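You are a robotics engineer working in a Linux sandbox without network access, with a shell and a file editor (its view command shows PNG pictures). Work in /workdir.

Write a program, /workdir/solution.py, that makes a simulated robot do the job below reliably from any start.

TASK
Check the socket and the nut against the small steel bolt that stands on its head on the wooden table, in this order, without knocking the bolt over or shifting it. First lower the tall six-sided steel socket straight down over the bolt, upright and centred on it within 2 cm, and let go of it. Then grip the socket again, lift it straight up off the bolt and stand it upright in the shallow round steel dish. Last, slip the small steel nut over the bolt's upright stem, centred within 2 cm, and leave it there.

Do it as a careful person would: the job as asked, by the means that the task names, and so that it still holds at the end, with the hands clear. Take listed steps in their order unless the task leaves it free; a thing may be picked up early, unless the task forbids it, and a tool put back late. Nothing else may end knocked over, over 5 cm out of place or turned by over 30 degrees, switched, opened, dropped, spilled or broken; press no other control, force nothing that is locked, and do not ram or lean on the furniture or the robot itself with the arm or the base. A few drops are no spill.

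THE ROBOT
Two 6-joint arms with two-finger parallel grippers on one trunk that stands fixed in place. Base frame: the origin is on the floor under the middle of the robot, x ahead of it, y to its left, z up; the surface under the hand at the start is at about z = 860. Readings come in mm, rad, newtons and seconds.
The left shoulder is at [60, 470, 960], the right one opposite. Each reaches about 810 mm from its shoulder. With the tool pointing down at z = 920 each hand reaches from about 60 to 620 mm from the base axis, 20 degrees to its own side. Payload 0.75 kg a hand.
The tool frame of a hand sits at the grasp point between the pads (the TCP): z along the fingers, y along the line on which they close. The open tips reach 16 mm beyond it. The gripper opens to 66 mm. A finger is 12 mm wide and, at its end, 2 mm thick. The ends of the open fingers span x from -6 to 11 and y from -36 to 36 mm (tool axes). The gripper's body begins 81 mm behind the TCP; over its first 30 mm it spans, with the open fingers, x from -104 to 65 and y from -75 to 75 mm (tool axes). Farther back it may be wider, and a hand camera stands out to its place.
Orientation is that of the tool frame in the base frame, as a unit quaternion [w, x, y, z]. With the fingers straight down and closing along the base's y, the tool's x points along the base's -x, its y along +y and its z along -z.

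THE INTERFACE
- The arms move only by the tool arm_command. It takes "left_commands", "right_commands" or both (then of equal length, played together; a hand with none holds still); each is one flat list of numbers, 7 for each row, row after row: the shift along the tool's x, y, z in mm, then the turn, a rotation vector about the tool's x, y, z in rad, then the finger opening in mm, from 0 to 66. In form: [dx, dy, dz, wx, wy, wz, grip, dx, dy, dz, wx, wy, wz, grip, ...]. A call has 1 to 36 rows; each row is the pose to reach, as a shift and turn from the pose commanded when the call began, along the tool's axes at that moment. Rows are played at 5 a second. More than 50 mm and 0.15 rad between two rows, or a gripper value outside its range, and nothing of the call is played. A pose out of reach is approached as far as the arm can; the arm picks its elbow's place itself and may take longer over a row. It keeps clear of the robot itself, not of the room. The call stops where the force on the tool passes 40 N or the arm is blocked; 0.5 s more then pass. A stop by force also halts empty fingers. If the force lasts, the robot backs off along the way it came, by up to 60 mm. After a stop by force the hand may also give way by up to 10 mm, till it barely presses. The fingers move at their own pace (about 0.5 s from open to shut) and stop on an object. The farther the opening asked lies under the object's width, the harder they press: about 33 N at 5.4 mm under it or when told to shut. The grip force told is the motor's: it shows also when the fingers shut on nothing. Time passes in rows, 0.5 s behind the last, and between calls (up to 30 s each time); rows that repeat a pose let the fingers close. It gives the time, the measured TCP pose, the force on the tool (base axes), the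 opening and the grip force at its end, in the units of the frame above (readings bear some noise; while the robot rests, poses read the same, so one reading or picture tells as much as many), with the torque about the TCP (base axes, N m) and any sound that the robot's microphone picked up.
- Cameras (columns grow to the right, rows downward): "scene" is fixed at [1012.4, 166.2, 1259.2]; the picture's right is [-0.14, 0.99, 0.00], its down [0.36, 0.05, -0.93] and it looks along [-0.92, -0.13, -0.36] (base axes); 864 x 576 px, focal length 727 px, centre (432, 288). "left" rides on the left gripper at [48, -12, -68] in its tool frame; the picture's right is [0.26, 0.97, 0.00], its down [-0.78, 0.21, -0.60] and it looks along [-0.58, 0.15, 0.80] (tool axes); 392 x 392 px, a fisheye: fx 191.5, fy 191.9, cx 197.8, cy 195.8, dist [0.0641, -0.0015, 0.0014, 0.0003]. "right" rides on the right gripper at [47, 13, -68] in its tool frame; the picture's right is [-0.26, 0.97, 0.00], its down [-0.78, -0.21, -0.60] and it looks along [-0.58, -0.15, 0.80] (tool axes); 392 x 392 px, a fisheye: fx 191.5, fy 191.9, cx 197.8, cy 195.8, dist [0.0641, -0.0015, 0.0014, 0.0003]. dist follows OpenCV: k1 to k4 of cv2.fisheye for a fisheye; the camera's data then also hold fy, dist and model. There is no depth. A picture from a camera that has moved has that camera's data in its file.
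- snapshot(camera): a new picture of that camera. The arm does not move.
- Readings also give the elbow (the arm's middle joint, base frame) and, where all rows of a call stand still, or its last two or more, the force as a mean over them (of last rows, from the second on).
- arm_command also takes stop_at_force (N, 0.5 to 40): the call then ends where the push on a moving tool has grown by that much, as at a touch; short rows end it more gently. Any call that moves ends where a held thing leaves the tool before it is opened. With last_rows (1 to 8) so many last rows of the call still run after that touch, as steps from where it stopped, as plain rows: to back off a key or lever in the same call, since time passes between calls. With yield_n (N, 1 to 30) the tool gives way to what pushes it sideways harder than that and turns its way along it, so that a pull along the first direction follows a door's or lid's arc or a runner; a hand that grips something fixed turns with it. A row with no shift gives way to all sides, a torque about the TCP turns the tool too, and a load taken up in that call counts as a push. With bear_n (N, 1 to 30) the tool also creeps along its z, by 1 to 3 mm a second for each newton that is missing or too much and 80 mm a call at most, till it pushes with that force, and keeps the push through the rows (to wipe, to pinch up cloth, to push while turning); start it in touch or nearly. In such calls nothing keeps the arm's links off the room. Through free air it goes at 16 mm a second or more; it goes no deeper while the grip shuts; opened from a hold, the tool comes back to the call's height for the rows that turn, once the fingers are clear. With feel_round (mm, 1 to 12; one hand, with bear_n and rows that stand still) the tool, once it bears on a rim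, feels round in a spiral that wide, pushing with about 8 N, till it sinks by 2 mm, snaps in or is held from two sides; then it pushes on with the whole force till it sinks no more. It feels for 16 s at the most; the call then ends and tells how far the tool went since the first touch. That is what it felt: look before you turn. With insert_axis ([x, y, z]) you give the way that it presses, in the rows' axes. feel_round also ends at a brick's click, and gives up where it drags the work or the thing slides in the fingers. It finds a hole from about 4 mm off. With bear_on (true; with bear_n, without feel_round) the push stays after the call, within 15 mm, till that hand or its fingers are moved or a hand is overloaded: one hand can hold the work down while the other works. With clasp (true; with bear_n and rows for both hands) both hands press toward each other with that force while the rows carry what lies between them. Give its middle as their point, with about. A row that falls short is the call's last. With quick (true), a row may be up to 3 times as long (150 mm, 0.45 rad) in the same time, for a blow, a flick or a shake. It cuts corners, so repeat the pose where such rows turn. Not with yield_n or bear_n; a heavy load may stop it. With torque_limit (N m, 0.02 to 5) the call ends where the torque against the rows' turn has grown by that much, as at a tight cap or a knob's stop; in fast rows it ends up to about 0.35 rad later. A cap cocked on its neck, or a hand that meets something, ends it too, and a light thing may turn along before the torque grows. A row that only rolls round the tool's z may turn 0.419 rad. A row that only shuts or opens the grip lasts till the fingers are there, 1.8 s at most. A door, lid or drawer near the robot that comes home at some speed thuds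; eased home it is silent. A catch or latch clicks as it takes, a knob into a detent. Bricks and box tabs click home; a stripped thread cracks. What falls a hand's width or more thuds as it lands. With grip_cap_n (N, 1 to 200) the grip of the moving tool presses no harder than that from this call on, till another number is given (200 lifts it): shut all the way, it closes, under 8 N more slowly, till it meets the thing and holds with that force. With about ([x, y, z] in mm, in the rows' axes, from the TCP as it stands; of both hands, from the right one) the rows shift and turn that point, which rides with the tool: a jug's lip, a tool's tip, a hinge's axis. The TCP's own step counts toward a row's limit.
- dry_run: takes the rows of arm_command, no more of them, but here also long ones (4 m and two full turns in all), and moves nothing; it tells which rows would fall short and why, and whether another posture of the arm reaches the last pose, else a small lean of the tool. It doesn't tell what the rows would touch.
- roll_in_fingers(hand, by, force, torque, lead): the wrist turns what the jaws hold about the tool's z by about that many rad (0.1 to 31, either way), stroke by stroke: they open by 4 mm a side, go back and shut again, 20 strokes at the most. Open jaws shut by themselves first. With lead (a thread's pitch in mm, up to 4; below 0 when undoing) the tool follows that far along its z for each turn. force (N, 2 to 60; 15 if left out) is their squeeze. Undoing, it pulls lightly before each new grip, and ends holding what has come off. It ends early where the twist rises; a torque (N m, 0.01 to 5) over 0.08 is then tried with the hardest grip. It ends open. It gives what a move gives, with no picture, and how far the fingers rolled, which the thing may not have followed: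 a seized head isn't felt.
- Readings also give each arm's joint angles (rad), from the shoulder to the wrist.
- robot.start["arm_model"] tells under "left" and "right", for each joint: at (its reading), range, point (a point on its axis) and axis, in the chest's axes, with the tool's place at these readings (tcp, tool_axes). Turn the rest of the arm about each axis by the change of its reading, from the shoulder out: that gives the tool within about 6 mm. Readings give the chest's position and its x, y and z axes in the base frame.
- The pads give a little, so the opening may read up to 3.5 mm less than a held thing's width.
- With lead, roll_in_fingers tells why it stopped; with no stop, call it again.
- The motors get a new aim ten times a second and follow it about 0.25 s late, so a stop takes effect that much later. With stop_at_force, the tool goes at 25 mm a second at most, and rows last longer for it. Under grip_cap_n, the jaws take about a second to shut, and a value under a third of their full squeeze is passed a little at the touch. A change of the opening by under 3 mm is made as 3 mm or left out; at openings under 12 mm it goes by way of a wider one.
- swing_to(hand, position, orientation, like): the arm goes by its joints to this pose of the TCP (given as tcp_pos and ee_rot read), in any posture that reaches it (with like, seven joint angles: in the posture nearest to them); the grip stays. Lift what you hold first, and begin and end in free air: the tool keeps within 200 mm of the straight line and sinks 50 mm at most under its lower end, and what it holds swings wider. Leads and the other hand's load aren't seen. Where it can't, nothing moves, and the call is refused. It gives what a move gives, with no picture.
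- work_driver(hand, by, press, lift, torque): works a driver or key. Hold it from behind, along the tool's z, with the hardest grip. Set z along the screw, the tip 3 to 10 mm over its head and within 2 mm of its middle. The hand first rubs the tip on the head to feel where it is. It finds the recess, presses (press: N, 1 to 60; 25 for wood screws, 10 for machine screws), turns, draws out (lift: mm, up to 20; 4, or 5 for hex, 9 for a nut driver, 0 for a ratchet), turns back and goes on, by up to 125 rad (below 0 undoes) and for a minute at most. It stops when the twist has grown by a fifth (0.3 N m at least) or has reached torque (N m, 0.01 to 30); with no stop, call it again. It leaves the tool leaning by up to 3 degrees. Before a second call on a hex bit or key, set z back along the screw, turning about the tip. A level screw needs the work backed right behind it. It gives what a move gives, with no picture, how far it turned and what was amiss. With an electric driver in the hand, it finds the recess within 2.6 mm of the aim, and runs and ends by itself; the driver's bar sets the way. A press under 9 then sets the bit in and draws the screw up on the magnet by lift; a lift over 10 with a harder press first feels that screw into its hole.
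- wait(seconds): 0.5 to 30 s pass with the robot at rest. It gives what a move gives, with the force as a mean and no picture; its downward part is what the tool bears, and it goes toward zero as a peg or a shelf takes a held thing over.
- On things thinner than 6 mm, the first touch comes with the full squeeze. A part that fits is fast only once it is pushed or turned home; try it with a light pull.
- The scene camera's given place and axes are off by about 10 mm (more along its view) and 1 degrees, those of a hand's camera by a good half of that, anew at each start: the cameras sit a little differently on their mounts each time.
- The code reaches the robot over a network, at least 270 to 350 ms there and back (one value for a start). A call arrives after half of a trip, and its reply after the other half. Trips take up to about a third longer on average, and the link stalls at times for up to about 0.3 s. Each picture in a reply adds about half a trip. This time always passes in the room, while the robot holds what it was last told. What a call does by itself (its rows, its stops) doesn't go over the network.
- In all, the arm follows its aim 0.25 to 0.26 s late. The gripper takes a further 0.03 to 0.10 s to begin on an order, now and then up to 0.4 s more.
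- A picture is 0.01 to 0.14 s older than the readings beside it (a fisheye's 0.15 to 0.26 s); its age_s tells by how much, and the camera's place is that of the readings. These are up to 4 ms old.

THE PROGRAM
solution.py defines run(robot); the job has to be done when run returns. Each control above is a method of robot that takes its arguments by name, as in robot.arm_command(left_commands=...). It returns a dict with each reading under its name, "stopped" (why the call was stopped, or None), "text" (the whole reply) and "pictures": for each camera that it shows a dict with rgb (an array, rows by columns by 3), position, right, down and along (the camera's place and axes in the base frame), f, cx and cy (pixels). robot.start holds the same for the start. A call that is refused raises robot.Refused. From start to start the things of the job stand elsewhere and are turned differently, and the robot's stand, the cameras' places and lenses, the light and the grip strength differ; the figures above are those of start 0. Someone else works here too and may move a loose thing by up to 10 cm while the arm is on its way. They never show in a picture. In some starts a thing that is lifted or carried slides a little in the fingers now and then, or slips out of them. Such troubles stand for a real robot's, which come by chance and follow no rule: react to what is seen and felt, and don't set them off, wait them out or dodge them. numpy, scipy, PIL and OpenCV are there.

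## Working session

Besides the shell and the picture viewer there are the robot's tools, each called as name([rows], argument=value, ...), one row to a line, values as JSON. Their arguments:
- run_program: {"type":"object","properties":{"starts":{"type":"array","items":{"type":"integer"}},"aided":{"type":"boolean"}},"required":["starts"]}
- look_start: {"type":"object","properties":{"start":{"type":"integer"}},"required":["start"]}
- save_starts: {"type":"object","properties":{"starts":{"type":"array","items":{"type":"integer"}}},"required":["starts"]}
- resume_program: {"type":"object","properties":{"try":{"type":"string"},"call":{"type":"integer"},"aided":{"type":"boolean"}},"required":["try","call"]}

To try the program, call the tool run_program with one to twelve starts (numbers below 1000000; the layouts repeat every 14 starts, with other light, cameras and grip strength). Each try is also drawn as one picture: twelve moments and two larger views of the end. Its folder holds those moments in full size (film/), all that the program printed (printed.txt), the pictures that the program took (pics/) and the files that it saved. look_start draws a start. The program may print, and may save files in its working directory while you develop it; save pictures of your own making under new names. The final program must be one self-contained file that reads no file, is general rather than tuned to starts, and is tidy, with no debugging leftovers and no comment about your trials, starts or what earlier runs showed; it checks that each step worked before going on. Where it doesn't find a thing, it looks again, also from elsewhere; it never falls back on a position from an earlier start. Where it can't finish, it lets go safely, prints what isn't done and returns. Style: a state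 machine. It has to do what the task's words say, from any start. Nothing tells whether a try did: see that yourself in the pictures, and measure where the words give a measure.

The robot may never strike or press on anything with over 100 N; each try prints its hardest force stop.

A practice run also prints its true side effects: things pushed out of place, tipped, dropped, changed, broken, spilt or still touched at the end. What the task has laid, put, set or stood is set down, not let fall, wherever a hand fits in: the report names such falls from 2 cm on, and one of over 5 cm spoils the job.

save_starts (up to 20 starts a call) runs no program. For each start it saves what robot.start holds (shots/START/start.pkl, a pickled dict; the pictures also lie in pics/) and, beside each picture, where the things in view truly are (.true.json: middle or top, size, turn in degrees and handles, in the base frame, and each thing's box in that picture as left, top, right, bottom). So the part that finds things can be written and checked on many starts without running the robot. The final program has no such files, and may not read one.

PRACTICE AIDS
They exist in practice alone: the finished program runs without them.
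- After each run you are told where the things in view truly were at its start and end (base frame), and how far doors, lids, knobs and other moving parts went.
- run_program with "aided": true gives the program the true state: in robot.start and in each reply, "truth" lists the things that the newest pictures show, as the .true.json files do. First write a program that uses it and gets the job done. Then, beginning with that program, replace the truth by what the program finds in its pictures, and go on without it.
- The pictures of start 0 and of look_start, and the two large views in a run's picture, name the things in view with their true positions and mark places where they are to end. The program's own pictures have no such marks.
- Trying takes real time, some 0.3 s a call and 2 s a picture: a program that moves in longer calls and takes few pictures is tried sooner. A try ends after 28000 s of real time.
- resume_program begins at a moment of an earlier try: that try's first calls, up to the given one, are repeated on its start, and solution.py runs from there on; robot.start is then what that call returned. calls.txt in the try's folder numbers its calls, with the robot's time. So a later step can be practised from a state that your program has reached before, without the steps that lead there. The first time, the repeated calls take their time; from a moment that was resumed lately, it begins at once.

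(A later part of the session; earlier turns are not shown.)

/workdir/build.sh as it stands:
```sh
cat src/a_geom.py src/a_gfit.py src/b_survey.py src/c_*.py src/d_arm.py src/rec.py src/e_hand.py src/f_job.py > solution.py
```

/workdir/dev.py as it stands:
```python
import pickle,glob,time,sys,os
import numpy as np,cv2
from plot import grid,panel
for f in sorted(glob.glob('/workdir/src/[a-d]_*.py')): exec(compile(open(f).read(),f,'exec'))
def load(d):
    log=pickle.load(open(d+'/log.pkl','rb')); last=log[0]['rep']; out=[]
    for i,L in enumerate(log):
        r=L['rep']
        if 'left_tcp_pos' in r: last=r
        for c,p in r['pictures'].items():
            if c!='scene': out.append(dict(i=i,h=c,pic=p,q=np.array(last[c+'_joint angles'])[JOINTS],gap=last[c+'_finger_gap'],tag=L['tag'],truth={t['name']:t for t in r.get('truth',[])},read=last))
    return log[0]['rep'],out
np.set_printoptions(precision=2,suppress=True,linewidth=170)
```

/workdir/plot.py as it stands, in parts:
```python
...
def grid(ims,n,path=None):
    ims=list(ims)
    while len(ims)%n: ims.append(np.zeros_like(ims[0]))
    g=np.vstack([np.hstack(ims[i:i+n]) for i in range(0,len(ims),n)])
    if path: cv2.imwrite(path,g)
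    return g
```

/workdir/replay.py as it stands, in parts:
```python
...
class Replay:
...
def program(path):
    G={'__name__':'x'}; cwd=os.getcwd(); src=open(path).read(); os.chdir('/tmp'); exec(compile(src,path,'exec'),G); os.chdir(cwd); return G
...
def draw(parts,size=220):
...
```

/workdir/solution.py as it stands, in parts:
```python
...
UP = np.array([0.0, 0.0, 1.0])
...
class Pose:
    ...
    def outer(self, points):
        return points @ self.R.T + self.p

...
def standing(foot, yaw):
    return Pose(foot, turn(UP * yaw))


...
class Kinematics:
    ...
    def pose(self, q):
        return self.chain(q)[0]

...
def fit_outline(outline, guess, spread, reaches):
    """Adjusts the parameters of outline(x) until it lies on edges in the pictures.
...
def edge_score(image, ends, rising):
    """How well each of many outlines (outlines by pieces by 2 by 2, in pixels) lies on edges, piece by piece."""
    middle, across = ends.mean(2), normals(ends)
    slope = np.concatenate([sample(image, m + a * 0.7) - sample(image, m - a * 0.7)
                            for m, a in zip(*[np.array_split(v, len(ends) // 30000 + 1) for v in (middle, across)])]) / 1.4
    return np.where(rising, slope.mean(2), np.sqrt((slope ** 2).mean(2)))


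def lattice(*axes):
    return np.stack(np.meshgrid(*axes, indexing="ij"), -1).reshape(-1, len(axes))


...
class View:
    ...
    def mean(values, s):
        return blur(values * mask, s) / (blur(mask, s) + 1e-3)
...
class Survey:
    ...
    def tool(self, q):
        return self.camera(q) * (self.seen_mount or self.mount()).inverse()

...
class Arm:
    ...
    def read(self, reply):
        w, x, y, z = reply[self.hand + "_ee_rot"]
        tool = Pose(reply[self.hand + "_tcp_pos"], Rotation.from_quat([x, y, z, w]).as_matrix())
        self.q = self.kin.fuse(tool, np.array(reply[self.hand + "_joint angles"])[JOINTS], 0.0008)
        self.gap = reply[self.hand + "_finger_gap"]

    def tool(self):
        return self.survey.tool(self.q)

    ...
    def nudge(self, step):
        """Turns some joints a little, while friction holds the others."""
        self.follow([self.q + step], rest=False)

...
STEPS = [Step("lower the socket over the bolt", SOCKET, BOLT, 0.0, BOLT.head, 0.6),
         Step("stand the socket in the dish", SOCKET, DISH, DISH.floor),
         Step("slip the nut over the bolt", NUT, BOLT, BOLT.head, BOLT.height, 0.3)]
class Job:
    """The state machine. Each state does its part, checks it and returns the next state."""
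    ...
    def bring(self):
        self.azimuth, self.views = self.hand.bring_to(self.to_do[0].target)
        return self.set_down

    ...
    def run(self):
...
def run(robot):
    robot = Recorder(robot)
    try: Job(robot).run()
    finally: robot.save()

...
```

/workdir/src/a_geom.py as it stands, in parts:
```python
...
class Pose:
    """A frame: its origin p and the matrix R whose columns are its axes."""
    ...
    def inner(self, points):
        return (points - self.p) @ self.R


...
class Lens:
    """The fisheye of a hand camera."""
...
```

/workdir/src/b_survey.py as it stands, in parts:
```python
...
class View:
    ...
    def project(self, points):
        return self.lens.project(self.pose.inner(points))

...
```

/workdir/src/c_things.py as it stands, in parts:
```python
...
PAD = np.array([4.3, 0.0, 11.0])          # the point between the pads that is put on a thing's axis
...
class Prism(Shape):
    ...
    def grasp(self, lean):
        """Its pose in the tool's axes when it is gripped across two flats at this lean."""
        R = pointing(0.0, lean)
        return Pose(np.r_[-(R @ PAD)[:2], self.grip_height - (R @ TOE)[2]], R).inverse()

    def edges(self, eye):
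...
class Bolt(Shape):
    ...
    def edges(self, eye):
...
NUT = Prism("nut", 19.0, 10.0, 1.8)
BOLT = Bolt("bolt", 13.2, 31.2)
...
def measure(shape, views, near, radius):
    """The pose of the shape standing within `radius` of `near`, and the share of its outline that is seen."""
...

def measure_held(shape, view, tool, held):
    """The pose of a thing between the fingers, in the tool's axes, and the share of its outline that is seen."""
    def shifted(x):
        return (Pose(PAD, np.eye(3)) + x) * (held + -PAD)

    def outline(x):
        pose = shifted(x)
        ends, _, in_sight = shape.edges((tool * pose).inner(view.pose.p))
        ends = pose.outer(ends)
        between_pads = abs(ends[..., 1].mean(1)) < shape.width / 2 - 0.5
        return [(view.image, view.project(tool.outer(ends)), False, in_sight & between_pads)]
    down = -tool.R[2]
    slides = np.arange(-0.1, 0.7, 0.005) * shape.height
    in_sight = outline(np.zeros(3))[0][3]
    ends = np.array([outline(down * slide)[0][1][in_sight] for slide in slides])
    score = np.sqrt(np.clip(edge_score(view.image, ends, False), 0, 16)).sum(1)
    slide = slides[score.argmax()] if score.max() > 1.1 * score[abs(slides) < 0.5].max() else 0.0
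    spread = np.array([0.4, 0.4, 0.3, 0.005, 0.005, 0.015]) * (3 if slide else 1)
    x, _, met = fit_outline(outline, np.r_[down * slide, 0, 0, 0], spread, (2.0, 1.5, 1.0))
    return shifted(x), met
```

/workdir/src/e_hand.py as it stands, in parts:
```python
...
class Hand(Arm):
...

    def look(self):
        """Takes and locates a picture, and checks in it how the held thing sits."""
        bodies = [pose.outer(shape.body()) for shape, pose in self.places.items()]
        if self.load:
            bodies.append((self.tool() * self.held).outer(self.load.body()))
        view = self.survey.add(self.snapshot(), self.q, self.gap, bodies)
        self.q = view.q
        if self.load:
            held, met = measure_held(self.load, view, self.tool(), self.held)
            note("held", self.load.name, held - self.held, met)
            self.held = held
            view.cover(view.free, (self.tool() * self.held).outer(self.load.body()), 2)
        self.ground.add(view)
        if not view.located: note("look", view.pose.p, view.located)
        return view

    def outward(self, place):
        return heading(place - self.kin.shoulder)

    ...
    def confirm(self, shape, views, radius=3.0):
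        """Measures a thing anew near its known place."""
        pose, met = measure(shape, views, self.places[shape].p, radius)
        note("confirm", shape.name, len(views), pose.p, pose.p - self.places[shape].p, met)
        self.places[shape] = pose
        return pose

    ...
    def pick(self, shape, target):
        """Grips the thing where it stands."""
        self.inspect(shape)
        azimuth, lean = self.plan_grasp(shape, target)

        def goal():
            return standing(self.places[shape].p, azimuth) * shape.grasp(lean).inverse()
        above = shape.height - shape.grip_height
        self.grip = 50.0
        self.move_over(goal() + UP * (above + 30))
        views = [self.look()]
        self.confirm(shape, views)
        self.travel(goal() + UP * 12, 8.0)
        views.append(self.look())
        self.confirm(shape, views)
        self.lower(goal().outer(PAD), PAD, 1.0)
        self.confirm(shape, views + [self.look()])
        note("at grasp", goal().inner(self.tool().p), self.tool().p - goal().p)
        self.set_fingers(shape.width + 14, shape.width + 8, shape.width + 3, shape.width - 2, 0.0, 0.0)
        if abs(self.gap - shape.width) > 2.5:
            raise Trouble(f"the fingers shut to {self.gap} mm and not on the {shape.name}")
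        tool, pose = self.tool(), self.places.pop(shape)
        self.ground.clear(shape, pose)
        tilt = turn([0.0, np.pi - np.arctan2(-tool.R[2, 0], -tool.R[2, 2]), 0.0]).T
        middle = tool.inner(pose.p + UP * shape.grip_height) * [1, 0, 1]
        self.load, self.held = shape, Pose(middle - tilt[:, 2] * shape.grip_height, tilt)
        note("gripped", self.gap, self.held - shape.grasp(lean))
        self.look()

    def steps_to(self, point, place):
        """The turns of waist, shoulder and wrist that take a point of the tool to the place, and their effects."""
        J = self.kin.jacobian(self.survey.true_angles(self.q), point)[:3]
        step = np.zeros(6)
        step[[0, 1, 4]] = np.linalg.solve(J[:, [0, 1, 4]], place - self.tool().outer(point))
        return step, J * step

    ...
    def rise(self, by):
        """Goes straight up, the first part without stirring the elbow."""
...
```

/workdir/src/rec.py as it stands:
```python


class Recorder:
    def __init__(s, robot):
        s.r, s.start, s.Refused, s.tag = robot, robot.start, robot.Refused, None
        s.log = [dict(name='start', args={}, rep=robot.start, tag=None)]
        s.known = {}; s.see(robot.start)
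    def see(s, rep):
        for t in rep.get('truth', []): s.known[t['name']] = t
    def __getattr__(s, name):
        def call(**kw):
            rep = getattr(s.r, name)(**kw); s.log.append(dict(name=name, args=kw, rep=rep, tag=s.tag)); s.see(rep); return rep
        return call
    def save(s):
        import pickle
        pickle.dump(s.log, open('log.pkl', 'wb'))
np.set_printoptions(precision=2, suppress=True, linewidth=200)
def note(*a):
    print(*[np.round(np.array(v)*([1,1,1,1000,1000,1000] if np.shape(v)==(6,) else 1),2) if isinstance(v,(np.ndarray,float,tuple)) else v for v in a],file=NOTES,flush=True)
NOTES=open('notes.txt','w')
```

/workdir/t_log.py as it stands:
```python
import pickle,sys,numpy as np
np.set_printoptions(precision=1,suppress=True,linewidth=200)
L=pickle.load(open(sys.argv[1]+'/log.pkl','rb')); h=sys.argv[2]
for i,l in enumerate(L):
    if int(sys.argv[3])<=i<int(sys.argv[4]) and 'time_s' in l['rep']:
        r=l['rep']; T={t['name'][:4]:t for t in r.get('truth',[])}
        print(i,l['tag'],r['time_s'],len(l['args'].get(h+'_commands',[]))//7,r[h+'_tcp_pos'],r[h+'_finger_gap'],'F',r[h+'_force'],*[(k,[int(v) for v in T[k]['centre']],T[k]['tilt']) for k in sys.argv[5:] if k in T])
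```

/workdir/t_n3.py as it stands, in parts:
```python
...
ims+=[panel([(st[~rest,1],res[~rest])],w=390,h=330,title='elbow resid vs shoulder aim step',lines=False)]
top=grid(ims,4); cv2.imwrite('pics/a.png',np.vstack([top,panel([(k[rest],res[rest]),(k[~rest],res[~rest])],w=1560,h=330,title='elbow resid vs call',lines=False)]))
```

View /workdir/start0/pics/000_scene.png

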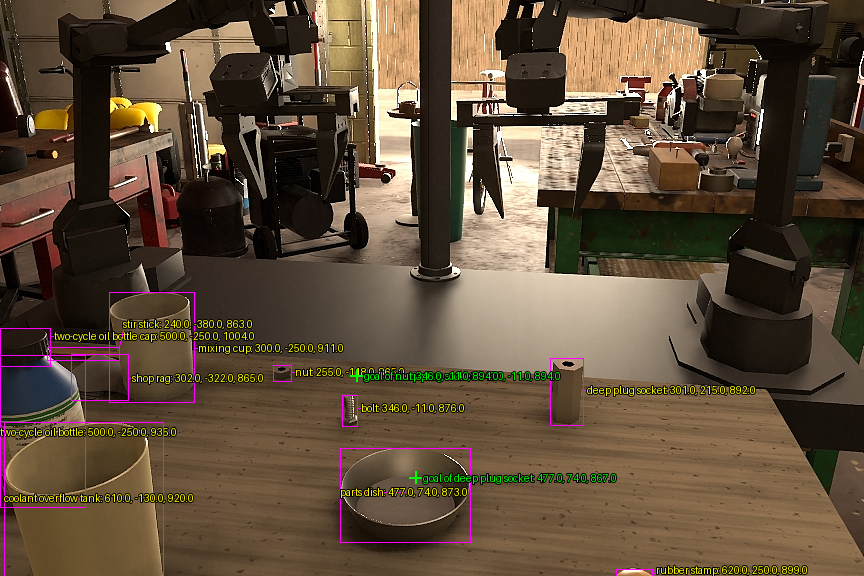

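```bash
cd /workdir && cat > t_held.py <<'EOF'
from replay import *
d=sys.argv[1]; G=program(d+'/solution.py'); S=[]; T=[]
mh=G['measure_held']
def hook(shape,view,tool,held):
    h,met=mh(shape,view,tool,held)
    if shape.name=='nut': S.append(dict(image=view.image,cam=(view.pose.p,view.pose.R),tool=(tool.p,tool.R),before=(held.p,held.R),held=(h.p,h.R),k=G['R'].k,met=met,lens=view.lens.__dict__|{'pixels':0,'all_rays':0}))
    return h,met
G['measure_held']=hook
def note(*a):
    if a[0] in('drop','settle','rise'):
        j=G['JOB']; h=j.hand
        if h.load is G['NUT']:
            tr={t['name']:t for t in G['R'].log[G['R'].k]['rep']['truth']}
            if 'nut' in tr and 'bolt' in tr: T.append((a[0],G['R'].k,(h.tool()*h.held).outer(np.array([0,0,5.])),j.places[G['BOLT']].p.copy(),tr['nut']['centre'],tr['bolt']['centre'],tr['nut']['tilt'],h.held.p.copy(),(h.tool()*h.held).R[:,2]))
G['note']=note
r=Replay(d); G['R']=r; G['JOB']=G['Job'](G['Recorder'](r))
try: G['JOB'].run()
except End: pass
pickle.dump((S,T),open('/tmp/held_%s.pkl'%d[5:],'wb'))
EOF
(python3 t_held.py runs/015_start1 >/dev/null; python3 t_held.py runs/014_start1 >/dev/null) & python3 t_held.py runs/015_start4 >/dev/null; wait
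cat > t_x.py <<'EOF'
import pickle,numpy as np
np.set_printoptions(precision=2,suppress=True,linewidth=170)
for d in ('015_start1','015_start4','014_start1'):
    S,T=pickle.load(open('/tmp/held_%s.pkl'%d,'rb'))
    print(d,len(S),len(T),'held first',S[0]['before'][0],'last',S[-1]['held'][0], 'azim',np.arctan2(-S[-1]['tool'][1][1,0],-S[-1]['tool'][1][0,0]))
    T=[t for t in T if t[0]!='rise']
    for a in range(0,len(T),25):
        U=T[a:a+25]; e=np.array([t[4]-t[2] for t in U]); b=np.array([t[5]-t[3] for t in U])
        print('  nut true-app',e.mean(0),e.std(0),'bolt true-app',b.mean(0)[:2],'diff',(e-b).mean(0)[:2],'tilt',np.mean([t[6] for t in U]),U[-1][8][:2])
EOF
python3 t_x.py
```

```text
015_start1 38 129 held first [ 5.96 -0.   17.71] last [ 5.3   0.14 18.42] azim -0.9435839429655805
  nut true-app [-2.32  4.91  0.97] [0.42 0.33 0.31] bolt true-app [-2.67  4.62] diff [0.36 0.3 ] tilt 0.44 [-0.   -0.01]
  nut true-app [-2.3   4.84  1.13] [0.35 0.36 0.33] bolt true-app [-2.78  4.8 ] diff [0.48 0.03] tilt 1.0 [ 0.01 -0.02]
  nut true-app [-2.39  4.81  1.26] [0.26 0.28 0.39] bolt true-app [-2.89  4.07] diff [0.5  0.74] tilt 1.08 [-0.01 -0.01]
  nut true-app [-2.23  4.7   1.17] [0.47 0.34 0.33] bolt true-app [-2.07  4.25] diff [-0.15  0.45] tilt 1.25 [ 0.01 -0.02]
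015_start4 38 149 held first [ 6.07 -0.   19.42] last [ 5.29 -0.37 22.  ] azim 0.8831851621485391
  nut true-app [ 7.38 -9.7   0.78] [0.44 0.35 0.33] bolt true-app [ 8.58 -9.58] diff [-1.21 -0.12] tilt 0.56 [-0.  0.]
  nut true-app [ 7.57 -9.47  0.84] [0.47 0.32 0.3 ] bolt true-app [ 8.56 -9.64] diff [-0.99  0.16] tilt 0.72 [ 0. -0.]
  nut true-app [ 7.55 -9.41  1.05] [0.28 0.3  0.39] bolt true-app [ 8.62 -9.6 ] diff [-1.06  0.19] tilt 0.56 [-0. -0.]
  nut true-app [ 7.82 -9.45  1.05] [0.36 0.37 0.37] bolt true-app [ 9.21 -9.18] diff [-1.39 -0.27] tilt 0.24 [-0.01 -0.01]
  nut true-app [ 7.55 -9.2   1.  ] [0.22 0.25 0.19] bolt true-app [ 9.04 -9.37] diff [-1.48  0.17] tilt 0.09090909090909091 [0.01 0.01]
014_start1 20 52 held first [ 7.04  0.42 17.82] last [ 7.33  0.12 17.11] azim -0.7096685617443564
  nut true-app [-2.03  3.73 -0.25] [0.36 0.38 0.5 ] bolt true-app [-2.59  4.45] diff [ 0.55 -0.72] tilt 1.04 [-0.    0.02]
  nut true-app [-1.98  4.12 -0.09] [0.27 0.41 0.28] bolt true-app [-2.56  4.62] diff [ 0.57 -0.5 ] tilt 1.3636363636363635 [ 0.01 -0.02]
```

```bash
cd /workdir && cat > t_x.py <<'EOF'
from dev import *
from replay import draw
ims=[]
for d in ('015_start1','015_start4'):
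    S,T=pickle.load(open('/tmp/held_%s.pkl'%d,'rb'))
    for k in (0,3,5):
        s=S[k]; L=Lens.__new__(Lens); L.__dict__=s['lens']; cam=Pose(*s['cam']); tool=Pose(*s['tool']); held=Pose(*s['held'])
        ends,_,ok=NUT.edges((tool*held).inner(cam.p)); e=L.project(cam.inner((tool*held).outer(ends)))
        ims.append(draw([(s['image'],e,0,ok&False)],330)[0]); ims.append(draw([(s['image'],e,0,ok)],330)[0])
grid(ims,4,'pics/a.png')
EOF
python3 t_x.py
```

```text
(no output)
```

View /workdir/pics/a.png

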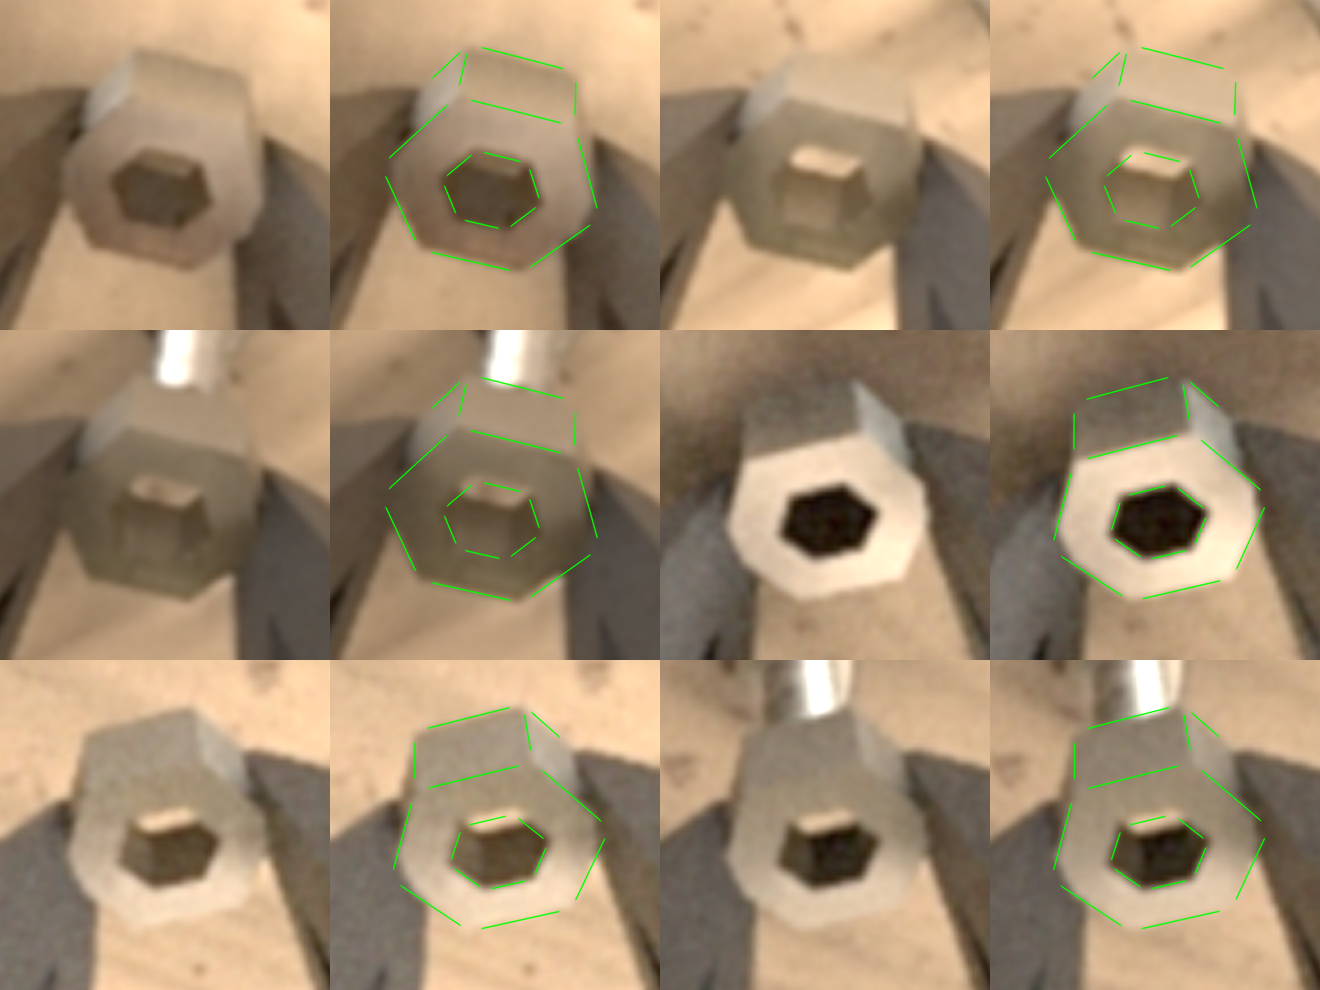

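```bash
cd /workdir && python3 - <<'EOF'
import pickle,glob
for d in sorted(glob.glob('runs/01[2-5]*')):
    L=pickle.load(open(d+'/log.pkl','rb'))
    for i,l in enumerate(L):
        if l['rep'].get('stopped') and 'left the' in l['rep']['stopped']: print(d,i,l['rep']['text'][:900],'\n')
EOF

```

```text
runs/013_start0 45 time_s: 87.8
left_tcp_pos: [301.7, 217.8, 946.2]
left_ee_rot: [0.059, 0.516, 0.851, -0.078]
left_force: [0.9, -1.9, -0.4]
left_moment: [0.14, 0.05, -0.04]
left_finger_gap: 0.0
left_grasp_force: 25.3
left_joint angles: [0.731, -0.049, 0.0, 2.032, 0.154, 1.019, -0.433]
left_elbow: [93.0, 439.9, 1263.0]
right_tcp_pos: [197.1, -339.6, 1125.1]
right_ee_rot: [0.096, -0.396, 0.913, 0.024]
right_force: [0.1, 0.2, 0.3]
right_moment: [0.0, 0.03, -0.01]
right_finger_gap: 66.0
right_grasp_force: 0.2
right_joint angles: [0.787, -0.658, 0.0, 1.934, -0.026, 1.672, -0.037]
right_elbow: [-36.1, -566.9, 1234.0]
left joints allow a turn about the tool's z of: [2.618, -3.491]
chest position: [-0.2, -0.2, 959.9]
chest axes: [[1.0, 0.0, 0.0], [0.0, 1.0, 0.0], [0.0, 0.0, 1.0]]
stopped in row 6 (left hand): the held thing left the tool; the commanded pose is now the measured one 

runs/015_start5 44 time_s: 85.0
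left_tcp_pos: [414.0, 100.6, 957.6]
left_ee_rot: [0.151, 0.428, 0.886, -0.088]
left_force: [3.3, -2.7, 2.0]
left_moment: [0.13, 0.3, 0.01]
left_finger_gap: 0.0
left_grasp_force: 22.3
left_joint angles: [0.782, 0.335, 0.0, 1.503, 0.08, 0.962, -0.155]
left_elbow: [170.1, 361.0, 1224.2]
right_tcp_pos: [190.1, -327.2, 1130.2]
right_ee_rot: [0.087, -0.393, 0.913, 0.066]
right_force: [-0.7, 0.6, -0.9]
right_moment: [0.02, -0.01, -0.01]
right_finger_gap: 66.0
right_grasp_force: 0.0
right_joint angles: [0.768, -0.653, 0.0, 1.916, 0.061, 1.667, -0.033]
right_elbow: [-37.2, -563.9, 1235.0]
left joints allow a turn about the tool's z of: [2.793, -3.142]
chest position: [-0.0, 0.1, 960.0]
chest axes: [[1.0, 0.0, 0.0], [0.0, 1.0, 0.0], [0.0, 0.0, 1.0]]
stopped in row 12 (left hand): the held thing left the tool; the commanded pose is now the measured one 
```

```bash
cd /workdir && python3 t_log.py runs/013_start0 left 38 52 deep; python3 t_log.py runs/015_start5 left 36 52 deep part bolt | cut -c1-220; cat runs/015_start5/printed.txt; ls runs/015_start5 runs/015_start5/film; tail -12 runs/015_start5/notes.txt | cut -c1-200
```

```text
38 s1 76.5 3 [301.3, 217.2, 922.0] 50.2 F [-4.7, 5.1, 2.7] ('deep', [301, 215, 892], 0)
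40 s1 80.2 6 [301.6, 217.1, 921.3] 27.1 F [-2.7, 4.4, 2.2] ('deep', [302, 215, 892], 0)
42 s1 82.6 3 [301.3, 218.3, 924.0] 27.1 F [5.3, -4.9, -7.0] ('deep', [301, 216, 895], 0)
43 s1 84.1 3 [300.2, 217.4, 929.0] 27.1 F [4.7, -3.8, -7.6] ('deep', [301, 215, 900], 1)
44 s1 85.6 3 [301.0, 218.4, 934.6] 27.1 F [4.2, -4.9, -8.3] ('deep', [302, 216, 905], 1)
45 s1 87.8 6 [301.7, 217.8, 946.2] 0.0 F [0.9, -1.9, -0.4] ('deep', [304, 218, 892], 0)
36 take 70.3 3 [338.9, 193.6, 909.5] 50.0 F [-8.1, 5.7, -0.2] ('deep', [339, 191, 892], 0) ('part', [541, 128, 873], 0) ('bolt', [437, 11, 876], 0)
38 take 73.7 6 [339.0, 193.4, 909.5] 26.8 F [-7.3, 4.3, 0.1] ('deep', [339, 191, 892], 0) ('part', [541, 128, 873], 0) ('bolt', [437, 11, 876], 0)
40 take 76.1 3 [338.5, 194.0, 918.2] 26.8 F [6.3, -7.1, -7.1] ('deep', [339, 191, 901], 1) ('part', [541, 128, 873], 0) ('bolt', [437, 11, 876], 0)
41 take 77.9 5 [338.9, 194.9, 924.7] 26.8 F [8.9, -4.8, -1.6] ('deep', [339, 192, 907], 0) ('part', [541, 128, 873], 0) ('bolt', [437, 11, 876], 0)
43 bring 81.2 7 [339.0, 195.6, 956.6] 26.8 F [4.7, -2.9, -2.8] ('deep', [338, 193, 939], 1) ('part', [541, 128, 873], 0) ('bolt', [437, 11, 876], 0)
44 bring 85.0 24 [414.0, 100.6, 957.6] 0.0 F [3.3, -2.7, 2.0] ('deep', [483, 95, 874], 90) ('part', [541, 128, 873], 0) ('bolt', [437, 11, 876], 0)
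45 recover 86.6 2 [413.9, 100.4, 957.5] 49.6 F [2.7, -2.0, 1.3] ('deep', [483, 95, 874], 90) ('part', [541, 128, 873], 0) ('bolt', [437, 11, 876], 0)
46 recover 88.6 6 [413.5, 100.5, 991.6] 49.6 F [2.1, -3.3, -1.5] ('deep', [483, 95, 874], 90) ('part', [541, 128, 873], 0) ('bolt', [437, 11, 876], 0)
48 finish 94.6 21 [195.3, 337.2, 1131.6] 49.6 F [1.0, -0.6, 2.2] ('deep', [483, 95, 874], 90) ('part', [541, 128, 873], 0) ('bolt', [437, 11, 876], 0)
the left arm stopped in row 12 (left hand): the held thing left the tool; the commanded pose is now the measured one
Not done: lower the socket over the bolt
Not done: stand the socket in the dish
Not done: slip the nut over the bolt
runs/015_start5:
calls.txt
film
film.png
log.pkl
notes.txt
pics
printed.txt
solution.py

runs/015_start5/film:
00_0s.png
01_8s.png
02_21s.png
03_30s.png
04_37s.png
05_51s.png
06_58s.png
07_70s.png
08_76s.png
09_81s.png
10_95s.png
11_95s.png
at grasp [ 0.64  0.21 -0.83] [-0.21  0.91  0.52]
gripped 26.8 [ -0.85   0.     1.01   0.   -23.39   0.  ]
held socket [-0.61  0.26 -0.35 -2.88 -4.85  7.74] 0.84
rise [-0.28 -0.33  9.02]
rise [-0.2   0.62 15.46]
held socket [ 0.18  0.08 -0.05 -1.84  2.26  0.98] 0.72
== bring lower the socket over the bolt [('deep', [339.0, 192.0, 907.0], 0), ('bolt', [437.0, 11.0, 876.0], 0), ('part', [541.0, 128.0, 873.0], 0), ('nut', [402.0, -104.0, 865.0], 0)]
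move over [342.48 191.85 926.53] [467.32  29.45 960.56] 960.56
TROUBLE bring the left arm stopped in row 12 (left hand): the held thing left the tool; the commanded pose is now the measured one [416.63  96.15 959.76]
== recover lower the socket over the bolt [('deep', [483.0, 95.0, 874.0], 90), ('bolt', [437.0, 11.0, 876.0], 0), ('part', [541.0, 128.0, 873.0], 0), ('nut', [402.0, -104.0, 865.0], 0)]
== finish lower the socket over the bolt [('deep', [483.0, 95.0, 874.0], 90), ('bolt', [437.0, 11.0, 876.0], 0), ('part', [541.0, 128.0, 873.0], 0), ('nut', [402.0, -104.0, 865.0], 0)]
move over [415.86  96.34 993.58] [ 200.  330. 1130.] 994.59
```

```bash
cd /workdir && cat > t_slip.py <<'EOF'
"""changes of the held thing's true place in the tool's axes"""
import pickle,glob,sys,numpy as np
from scipy.spatial.transform import Rotation
np.set_printoptions(precision=1,suppress=True,linewidth=200)
for d in sorted(sum([glob.glob('runs/%s_*'%a) for a in sys.argv[1:]],[])):
    L=pickle.load(open(d+'/log.pkl','rb')); prev={}
    for i,l in enumerate(L):
        r=l['rep']
        if 'time_s' not in r: continue
        for h in('left','right'):
            w,x,y,z=r[h+'_ee_rot']; R=Rotation.from_quat([x,y,z,w]).as_matrix(); p=np.array(r[h+'_tcp_pos']); cur=None
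            for t in r.get('truth',[]):
                if t['name'] in('deep plug socket','nut') and r[h+'_grasp_force']>8 and (np.linalg.norm(p-t['centre'])<60 or (h in prev and prev[h][0]==t['name'])):
                    cur=(t['name'],(t['centre']-p)@R,np.array(t['centre']),t['tilt'],i,prev[h][5] if h in prev else r['time_s'])
                    if h in prev and prev[h][0]==cur[0] and np.linalg.norm(cur[1]-prev[h][1])>2.2: print(d[5:],i,l['tag'],cur[0][:4],'rel world',R@(cur[1]-prev[h][1]),'from',prev[h][2],'to',cur[2],'tilt',cur[3],'gap',r[h+'_finger_gap'],'rows',len(l['args'].get(h+'_commands',[]))//7)
            if cur: prev[h]=cur
            else: prev.pop(h,None)
EOF
python3 t_slip.py 012 013 014 015
```

```text
013_start0 45 s1 deep rel world [  1.9   2.5 -24.6] from [302. 216. 905.] to [304. 218. 892.] tilt 0 gap 0.0 rows 6
014_start1 47 bring deep rel world [ 2.1 -0.4  0.9] from [ 290.  158. 1008.] to [ 372.  107. 1008.] tilt 0 gap 27.0 rows 13
014_start1 87 bring deep rel world [0.4 2.1 0.5] from [346.  85. 931.] to [500. 105. 932.] tilt 1 gap 27.0 rows 19
014_start1 131 bring nut rel world [-2.6  1.4 -0.6] from [300.  -5. 914.] to [366.  96. 916.] tilt 2 gap 17.7 rows 16
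014_start1 177 bring nut rel world [ 2.6 -1.5  0.3] from [346.  84. 905.] to [372.  85. 909.] tilt 1 gap 17.7 rows 11
014_start1 202 bring nut rel world [-3.9  0.4 -1.2] from [349.  81. 908.] to [365. 100. 910.] tilt 1 gap 17.7 rows 14
014_start2 47 bring deep rel world [ 2.6 -2.1 -0.2] from [239.  59. 977.] to [402.  32. 980.] tilt 1 gap 27.0 rows 20
014_start3 48 bring deep rel world [-1.5 -0.4 -2. ] from [291.  87. 932.] to [291.  87. 978.] tilt 1 gap 27.1 rows 8
014_start3 49 bring deep rel world [-11.2  -1.2  -0. ] from [291.  87. 978.] to [440.  20. 974.] tilt 1 gap 27.1 rows 29
014_start3 53 bring deep rel world [-1.6 -0.4 -1.6] from [441.  20. 939.] to [384. -20. 937.] tilt 0 gap 27.1 rows 11
014_start3 93 take deep rel world [ 0.6 -1.2 -9.4] from [406.  -2. 892.] to [407.  -4. 892.] tilt 1 gap 26.7 rows 3
014_start3 96 bring deep rel world [-7.4  6.7 -3.4] from [405.  -5. 921.] to [619.  92. 916.] tilt 17 gap 26.7 rows 27
014_start3 98 bring deep rel world [-0.6 -1.5 -2.2] from [619.  92. 916.] to [580.  35. 919.] tilt 16 gap 26.7 rows 10
015_start1 43 bring deep rel world [ 2.3 -0.9  0.6] from [290. 158. 940.] to [371. 108. 941.] tilt 0 gap 26.7 rows 13
015_start1 78 bring deep rel world [ 1.4  1.9 -0.7] from [344.  87. 940.] to [500. 106. 939.] tilt 0 gap 26.7 rows 19
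015_start1 114 bring nut rel world [-2.5  1.8 -0.6] from [303.  -6. 905.] to [365.  98. 908.] tilt 1 gap 17.7 rows 16
015_start2 43 bring deep rel world [ 2.2 -1.9  0.2] from [239.  62. 937.] to [401.  32. 940.] tilt 0 gap 27.0 rows 20
015_start2 134 bring nut rel world [-1.1 -1.5 -4.9] from [ 338. -210.  903.] to [330.  25. 891.] tilt 1 gap 18.0 rows 27
015_start3 45 bring deep rel world [-8.5 -2.   1.2] from [289.  89. 939.] to [439.  21. 942.] tilt 0 gap 26.7 rows 29
015_start3 81 bring deep rel world [0.6 1.8 3.2] from [409.  -4. 940.] to [629.  88. 940.] tilt 1 gap 26.7 rows 27
015_start3 121 bring nut rel world [-1.7  6.2  1.1] from [ 293. -115.  901.] to [379.  18. 903.] tilt 3 gap 17.8 rows 28
015_start3 123 bring nut rel world [-0.1 -0.1 -3.2] from [379.  18. 903.] to [418.  -8. 901.] tilt 6 gap 17.8 rows 8
015_start4 76 take deep rel world [  0.2  -0.1 -14.8] from [421. -66. 900.] to [422. -64. 921.] tilt 5 gap 27.0 rows 11
015_start5 44 bring deep rel world [ 69.4  -2.9 -66. ] from [338. 193. 939.] to [483.  95. 874.] tilt 90 gap 0.0 rows 24
```

```bash
cd /workdir
python3 - <<'EOF'
s=open('src/c_things.py').read()
a=s.index('def measure_held')
s=s[:a]+'''def measure_held(shape, view, tool, held, resting=False):
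    """The pose of a thing between the fingers, in the tool's axes, and the share of its outline that is seen.
    Resting on the table it can only have shifted sideways; lifted, it can only have slid down and swung."""
    pivot = held.inner(PAD) * UP

    def shifted(x):
        return held * (Pose(pivot, np.eye(3)) + x) * Pose(-pivot, np.eye(3))

    def outline(x):
        pose = shifted(x)
        ends, _, in_sight = shape.edges((tool * pose).inner(view.pose.p))
        ends = pose.outer(ends)
        between_pads = abs(ends[..., 1]).max(1) < view.gap / 2 - 0.3
        return [(view.image, view.project(tool.outer(ends)), False, in_sight & between_pads)]
    guess, spread = np.zeros(6), [0.5, 0.5, 0.02, 0.002, 0.003, 0.03]
    if not resting:
        tries = lattice([0.0], [0.0], np.arange(-0.7, 0.1, 0.01) * shape.height, [0.0], np.arange(-0.3, 0.31, 0.05), [0.0])
        in_sight = outline(guess)[0][3]
        ends = np.array([outline(x)[0][1][in_sight] for x in np.vstack([guess, tries])])
        score = np.sqrt(np.clip(edge_score(view.image, ends, False), 0, 16)).sum(1)
        spread = [0.05, 0.2, 0.5, 0.003, 0.02, 0.01]
        if score.max() > 1.15 * score[0]:
            guess, spread = tries[score[1:].argmax()], [0.5, 0.3, 1.0, 0.01, 0.05, 0.02]
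    x, _, met = fit_outline(outline, guess, spread, (2.0, 1.5, 1.0))
    note("held", shape.name, x, met)
    slid = abs(x[2]) > 0.8 or abs(x[4]) > 0.04
    return shifted(x) if resting or slid else held, met
'''
open('src/c_things.py','w').write(s)
s=open('src/e_hand.py').read()
s=s.replace('def look(self):','def look(self, resting=False):').replace('self.tool(), self.held)\n            note("held", self.load.name, held - self.held, met)','self.tool(), self.held, resting)')
s=s.replace('''self.held - shape.grasp(lean))
        self.look()''','''self.held - shape.grasp(lean))
        self.look(resting=True)''')
open('src/e_hand.py','w').write(s)
EOF
cat > exp12.py <<'EOF'
STEPS[:]=STEPS[2:]
def set_down(self):
    import pickle
    hand=self.hand; rng=np.random.default_rng(1); out=[]
    for attempt in range(32):
        if attempt and attempt%8==0:
            hand.rise(6); self.bring()
        v=hand.look()
        target=hand.confirm(BOLT,self.views).p
        single=measure(BOLT,[v],target,1.0)
        R=standing(target,self.azimuth).R
        entry=target+UP*31.4; off=R@np.r_[rng.uniform(-1.1,1.1,2),0]; foot=hand.held.p
        for _ in range(6):
            step,effects=hand.steps_to(foot,entry+off)
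            if np.linalg.norm(effects[:2,[0,4]].sum(1))<0.6: break
            hand.nudge(step*[1,0,0,0,1,0])
        tr=[hand.tool().outer(foot)-entry]; touches=0
        for _ in range(5):
            hand.nudge(hand.steps_to(foot,entry-UP*3.0)[0]*[0,1,0,0,0,0])
            tr.append(hand.tool().outer(foot)-entry); depth=-tr[-1][2]; touches+=depth>-1.0
            if depth>1.5 or touches==2: break
        out.append(dict(tr=np.array(tr)@R,single=(single[0].p-target)@R,met=single[1],target=target,az=self.azimuth,rad=hand.outward(target)))
        pickle.dump(out,open('scan.pkl','wb'))
        for _ in range(4):
            z=hand.tool().outer(foot)[2]-entry[2]
            if z>3: break
            hand.nudge(hand.steps_to(foot,entry+UP*7)[0]*[0,1,0,0,0,0])
    hand.rise(10)
Job.set_down=set_down
EOF
sh build.sh && cat exp12.py >> solution.py
```

```text
(no output)
```

run_program(starts=[1,4,7,8], aided=true)

```text
start 1: the program ran to its end; ended at 424 s after 269 calls; force stops 0; side effects: dish nut is still touched; picture: runs/016_start1/film.png
truly, at the start (base frame, mm): deep plug socket middle [290.0, 157.0, 892.0], turned -98.0 degrees; bolt middle [343.0, 87.0, 876.0], turned -98.0 degrees; parts dish middle [474.0, 79.0, 873.0], turned 16.0 degrees; nut middle [300.0, -4.0, 865.0], turned -152.0 degrees; mixing cup middle [300.0, -200.0, 911.0], turned -90.0 degrees; two-cycle oil bottle cap middle [500.0, -200.0, 1004.0], turned -90.0 degrees; shop rag middle [302.0, -272.0, 865.0], its own corners [[343.0, -258.0, 861.0], [337.0, -255.0, 862.0], [327.0, -253.0, 861.0], [333.0, -223.0, 865.0]], 33% lying open; two-cycle oil bottle middle [500.0, -200.0, 935.0], turned -90.0 degrees; stir stick middle [240.0, -330.0, 863.0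], turned -90.0 degrees; coolant overflow tank middle [610.0, -80.0, 920.0], turned -90.0 degrees; coolant bottle cap middle [560.0, -310.0, 1004.0], turned -90.0 degrees; mixing fuel bottle cap middle [450.0, -410.0, 1004.0], turned -90.0 degrees; coolant bottle middle [560.0, -310.0, 935.0], turned -90.0 degrees; mixing fuel bottle middle [450.0, -410.0, 935.0], turned -90.0 degrees
truly, at the end (base frame, mm): deep plug socket middle [290.0, 157.0, 892.0], turned -98.0 degrees; bolt middle [347.0, 83.0, 876.0], turned -99.0 degrees; parts dish middle [474.0, 79.0, 873.0], turned 16.0 degrees; nut middle [346.0, 83.0, 910.0], turned -39.0 degrees; stir stick middle [240.0, -330.0, 863.0], turned -90.0 degrees; mixing cup middle [300.0, -200.0, 911.0], turned -90.0 degrees; mixing fuel bottle cap middle [450.0, -410.0, 1004.0], turned -90.0 degrees; shop rag middle [302.0, -272.0, 865.0], its own corners [[343.0, -258.0, 861.0], [337.0, -255.0, 862.0], [327.0, -253.0, 861.0], [333.0, -223.0, 865.0]], 33% lying open; coolant overflow tank middle [610.0, -80.0, 920.0], turned -90.0 degrees; two-cycle oil bottle middle [500.0, -200.0, 935.0], turned -90.0 degrees; mixing fuel bottle middle [450.0, -410.0, 935.0], turned -90.0 degrees; two-cycle oil bottle cap middle [500.0, -200.0, 1004.0], turned -90.0 degrees; rubber stamp middle [620.0, 300.0, 899.0], turned -180.0 degrees; coolant bottle cap middle [560.0, -310.0, 1004.0], turned -90.0 degrees; service card middle [600.0, 400.0, 861.0], turned -180.0 degrees; coolant bottle middle [560.0, -310.0, 935.0], turned -90.0 degrees
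Not done: slip the nut over the bolt

start 4: the program ran to its end; ended at 514 s after 336 calls; force stops 0; side effects: dish nut is still touched; picture: runs/016_start4/film.png
truly, at the start (base frame, mm): deep plug socket middle [356.0, 108.0, 892.0], turned 36.0 degrees; bolt middle [419.0, -63.0, 876.0], turned -125.0 degrees; parts dish middle [561.0, 67.0, 873.0], turned 17.0 degrees; nut middle [358.0, -134.0, 865.0], turned -174.0 degrees; mixing cup middle [350.0, -250.0, 911.0], turned -90.0 degrees; shop rag middle [352.0, -322.0, 865.0], its own corners [[393.0, -308.0, 861.0], [387.0, -305.0, 862.0], [377.0, -303.0, 861.0], [383.0, -273.0, 865.0]], 33% lying open; two-cycle oil bottle cap middle [550.0, -250.0, 1004.0], turned -90.0 degrees; stir stick middle [290.0, -380.0, 863.0], turned -90.0 degrees; two-cycle oil bottle middle [550.0, -250.0, 935.0], turned -90.0 degrees; mixing fuel bottle cap middle [500.0, -460.0, 1004.0], turned -90.0 degrees; coolant overflow tank middle [660.0, -130.0, 920.0], turned -90.0 degrees; coolant bottle cap middle [610.0, -360.0, 1004.0], turned -90.0 degrees; mixing fuel bottle middle [500.0, -460.0, 935.0], turned -90.0 degrees
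truly, at the end (base frame, mm): deep plug socket middle [356.0, 108.0, 892.0], turned 36.0 degrees; bolt middle [420.0, -61.0, 876.0], turned -125.0 degrees; parts dish middle [561.0, 67.0, 873.0], turned 17.0 degrees; nut middle [419.0, -60.0, 907.0], turned 168.0 degrees; mixing cup middle [350.0, -250.0, 911.0], turned -90.0 degrees; two-cycle oil bottle middle [550.0, -250.0, 935.0], turned -90.0 degrees; two-cycle oil bottle cap middle [550.0, -250.0, 1004.0], turned -90.0 degrees; coolant overflow tank middle [660.0, -130.0, 920.0], turned -90.0 degrees; shop rag middle [352.0, -322.0, 865.0], its own corners [[393.0, -308.0, 861.0], [387.0, -305.0, 862.0], [377.0, -303.0, 861.0], [383.0, -273.0, 865.0]], 33% lying open; stir stick middle [290.0, -380.0, 863.0], turned -90.0 degrees; coolant bottle middle [610.0, -360.0, 935.0], turned -90.0 degrees; coolant bottle cap middle [610.0, -360.0, 1004.0], turned -90.0 degrees; rubber stamp middle [670.0, 250.0, 899.0], turned -180.0 degrees; mixing fuel bottle middle [500.0, -460.0, 935.0], turned -90.0 degrees; mixing fuel bottle cap middle [500.0, -460.0, 1004.0], turned -90.0 degrees
the fingers shut to 0.0 mm and not on the nut
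Not done: slip the nut over the bolt

start 7: the program ran to its end; ended at 426 s after 280 calls; force stops 0; side effects: dish nut is still touched; picture: runs/016_start7/film.png
truly, at the start (base frame, mm): deep plug socket middle [292.0, 103.0, 892.0], turned -79.0 degrees; bolt middle [425.0, -17.0, 876.0], turned -44.0 degrees; parts dish middle [574.0, 65.0, 873.0], turned 115.0 degrees; nut middle [321.0, -88.0, 865.0], turned -28.0 degrees; mixing cup middle [300.0, -250.0, 911.0], turned -90.0 degrees; two-cycle oil bottle cap middle [500.0, -250.0, 1004.0], turned -90.0 degrees; shop rag middle [302.0, -322.0, 865.0], its own corners [[343.0, -308.0, 861.0], [337.0, -305.0, 862.0], [327.0, -303.0, 861.0], [333.0, -273.0, 865.0]], 33% lying open; two-cycle oil bottle middle [500.0, -250.0, 935.0], turned -90.0 degrees; stir stick middle [240.0, -380.0, 863.0], turned -90.0 degrees; rubber stamp middle [620.0, 250.0, 899.0], turned 180.0 degrees; coolant overflow tank middle [610.0, -130.0, 920.0], turned -90.0 degrees; coolant bottle cap middle [560.0, -360.0, 1004.0], turned -90.0 degrees; mixing fuel bottle cap middle [450.0, -460.0, 1004.0], turned -90.0 degrees; service card middle [600.0, 350.0, 861.0], turned 180.0 degrees; coolant bottle middle [560.0, -360.0, 935.0], turned -90.0 degrees; mixing fuel bottle middle [450.0, -460.0, 935.0], turned -90.0 degrees
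truly, at the end (base frame, mm): deep plug socket middle [292.0, 103.0, 892.0], turned -79.0 degrees; bolt middle [427.0, -15.0, 876.0], turned -44.0 degrees; parts dish middle [574.0, 65.0, 873.0], turned 115.0 degrees; nut middle [427.0, -13.0, 917.0], turned -8.0 degrees; coolant overflow tank middle [610.0, -130.0, 920.0], turned -90.0 degrees; two-cycle oil bottle middle [500.0, -250.0, 935.0], turned -90.0 degrees; two-cycle oil bottle cap middle [500.0, -250.0, 1004.0], turned -90.0 degrees; mixing cup middle [300.0, -250.0, 911.0], turned -90.0 degrees; rubber stamp middle [620.0, 250.0, 899.0], turned 180.0 degrees; shop rag middle [302.0, -322.0, 865.0], its own corners [[343.0, -308.0, 861.0], [337.0, -305.0, 862.0], [327.0, -303.0, 861.0], [333.0, -273.0, 865.0]], 33% lying open; coolant bottle middle [560.0, -360.0, 935.0], turned -90.0 degrees; service card middle [600.0, 350.0, 861.0], turned 180.0 degrees; stir stick middle [240.0, -380.0, 863.0], turned -90.0 degrees
Not done: slip the nut over the bolt

start 8: the program ran to its end; ended at 449 s after 273 calls; force stops 0; side effects: dish nut is still touched; picture: runs/016_start8/film.png
truly, at the start (base frame, mm): deep plug socket middle [307.0, 48.0, 892.0], turned -54.0 degrees; bolt middle [480.0, -60.0, 876.0], turned 28.0 degrees; parts dish middle [437.0, 123.0, 873.0], turned 153.0 degrees; nut middle [311.0, -93.0, 865.0], turned -156.0 degrees; mixing cup middle [300.0, -300.0, 911.0], turned -90.0 degrees; two-cycle oil bottle cap middle [500.0, -300.0, 1004.0], turned -90.0 degrees; shop rag middle [302.0, -372.0, 865.0], its own corners [[343.0, -358.0, 861.0], [337.0, -355.0, 862.0], [327.0, -353.0, 861.0], [333.0, -323.0, 865.0]], 33% lying open; two-cycle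 oil bottle middle [500.0, -300.0, 935.0], turned -90.0 degrees; stir stick middle [240.0, -430.0, 863.0], turned -90.0 degrees; coolant overflow tank middle [610.0, -180.0, 920.0], turned -90.0 degrees; rubber stamp middle [620.0, 200.0, 899.0], turned -180.0 degrees; coolant bottle cap middle [560.0, -410.0, 1004.0], turned -90.0 degrees; mixing fuel bottle cap middle [450.0, -510.0, 1004.0], turned -90.0 degrees; coolant bottle middle [560.0, -410.0, 935.0], turned -90.0 degrees
truly, at the end (base frame, mm): deep plug socket middle [307.0, 48.0, 892.0], turned -54.0 degrees; bolt middle [483.0, -56.0, 876.0], turned 30.0 degrees; parts dish middle [437.0, 123.0, 873.0], turned 153.0 degrees; nut middle [482.0, -56.0, 909.0], turned -76.0 degrees; coolant overflow tank middle [610.0, -180.0, 920.0], turned -90.0 degrees; two-cycle oil bottle middle [500.0, -300.0, 935.0], turned -90.0 degrees; two-cycle oil bottle cap middle [500.0, -300.0, 1004.0], turned -90.0 degrees; rubber stamp middle [620.0, 200.0, 899.0], turned -180.0 degrees; mixing cup middle [300.0, -300.0, 911.0], turned -90.0 degrees; coolant bottle middle [560.0, -410.0, 935.0], turned -90.0 degrees; shop rag middle [302.0, -372.0, 865.0], its own corners [[343.0, -358.0, 861.0], [337.0, -355.0, 862.0], [327.0, -353.0, 861.0], [333.0, -323.0, 865.0]], 33% lying open; coolant bottle cap middle [560.0, -410.0, 1004.0], turned -90.0 degrees; service card middle [600.0, 300.0, 861.0], turned -180.0 degrees
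the fingers shut to 0.0 mm and not on the nut
Not done: slip the nut over the bolt
```

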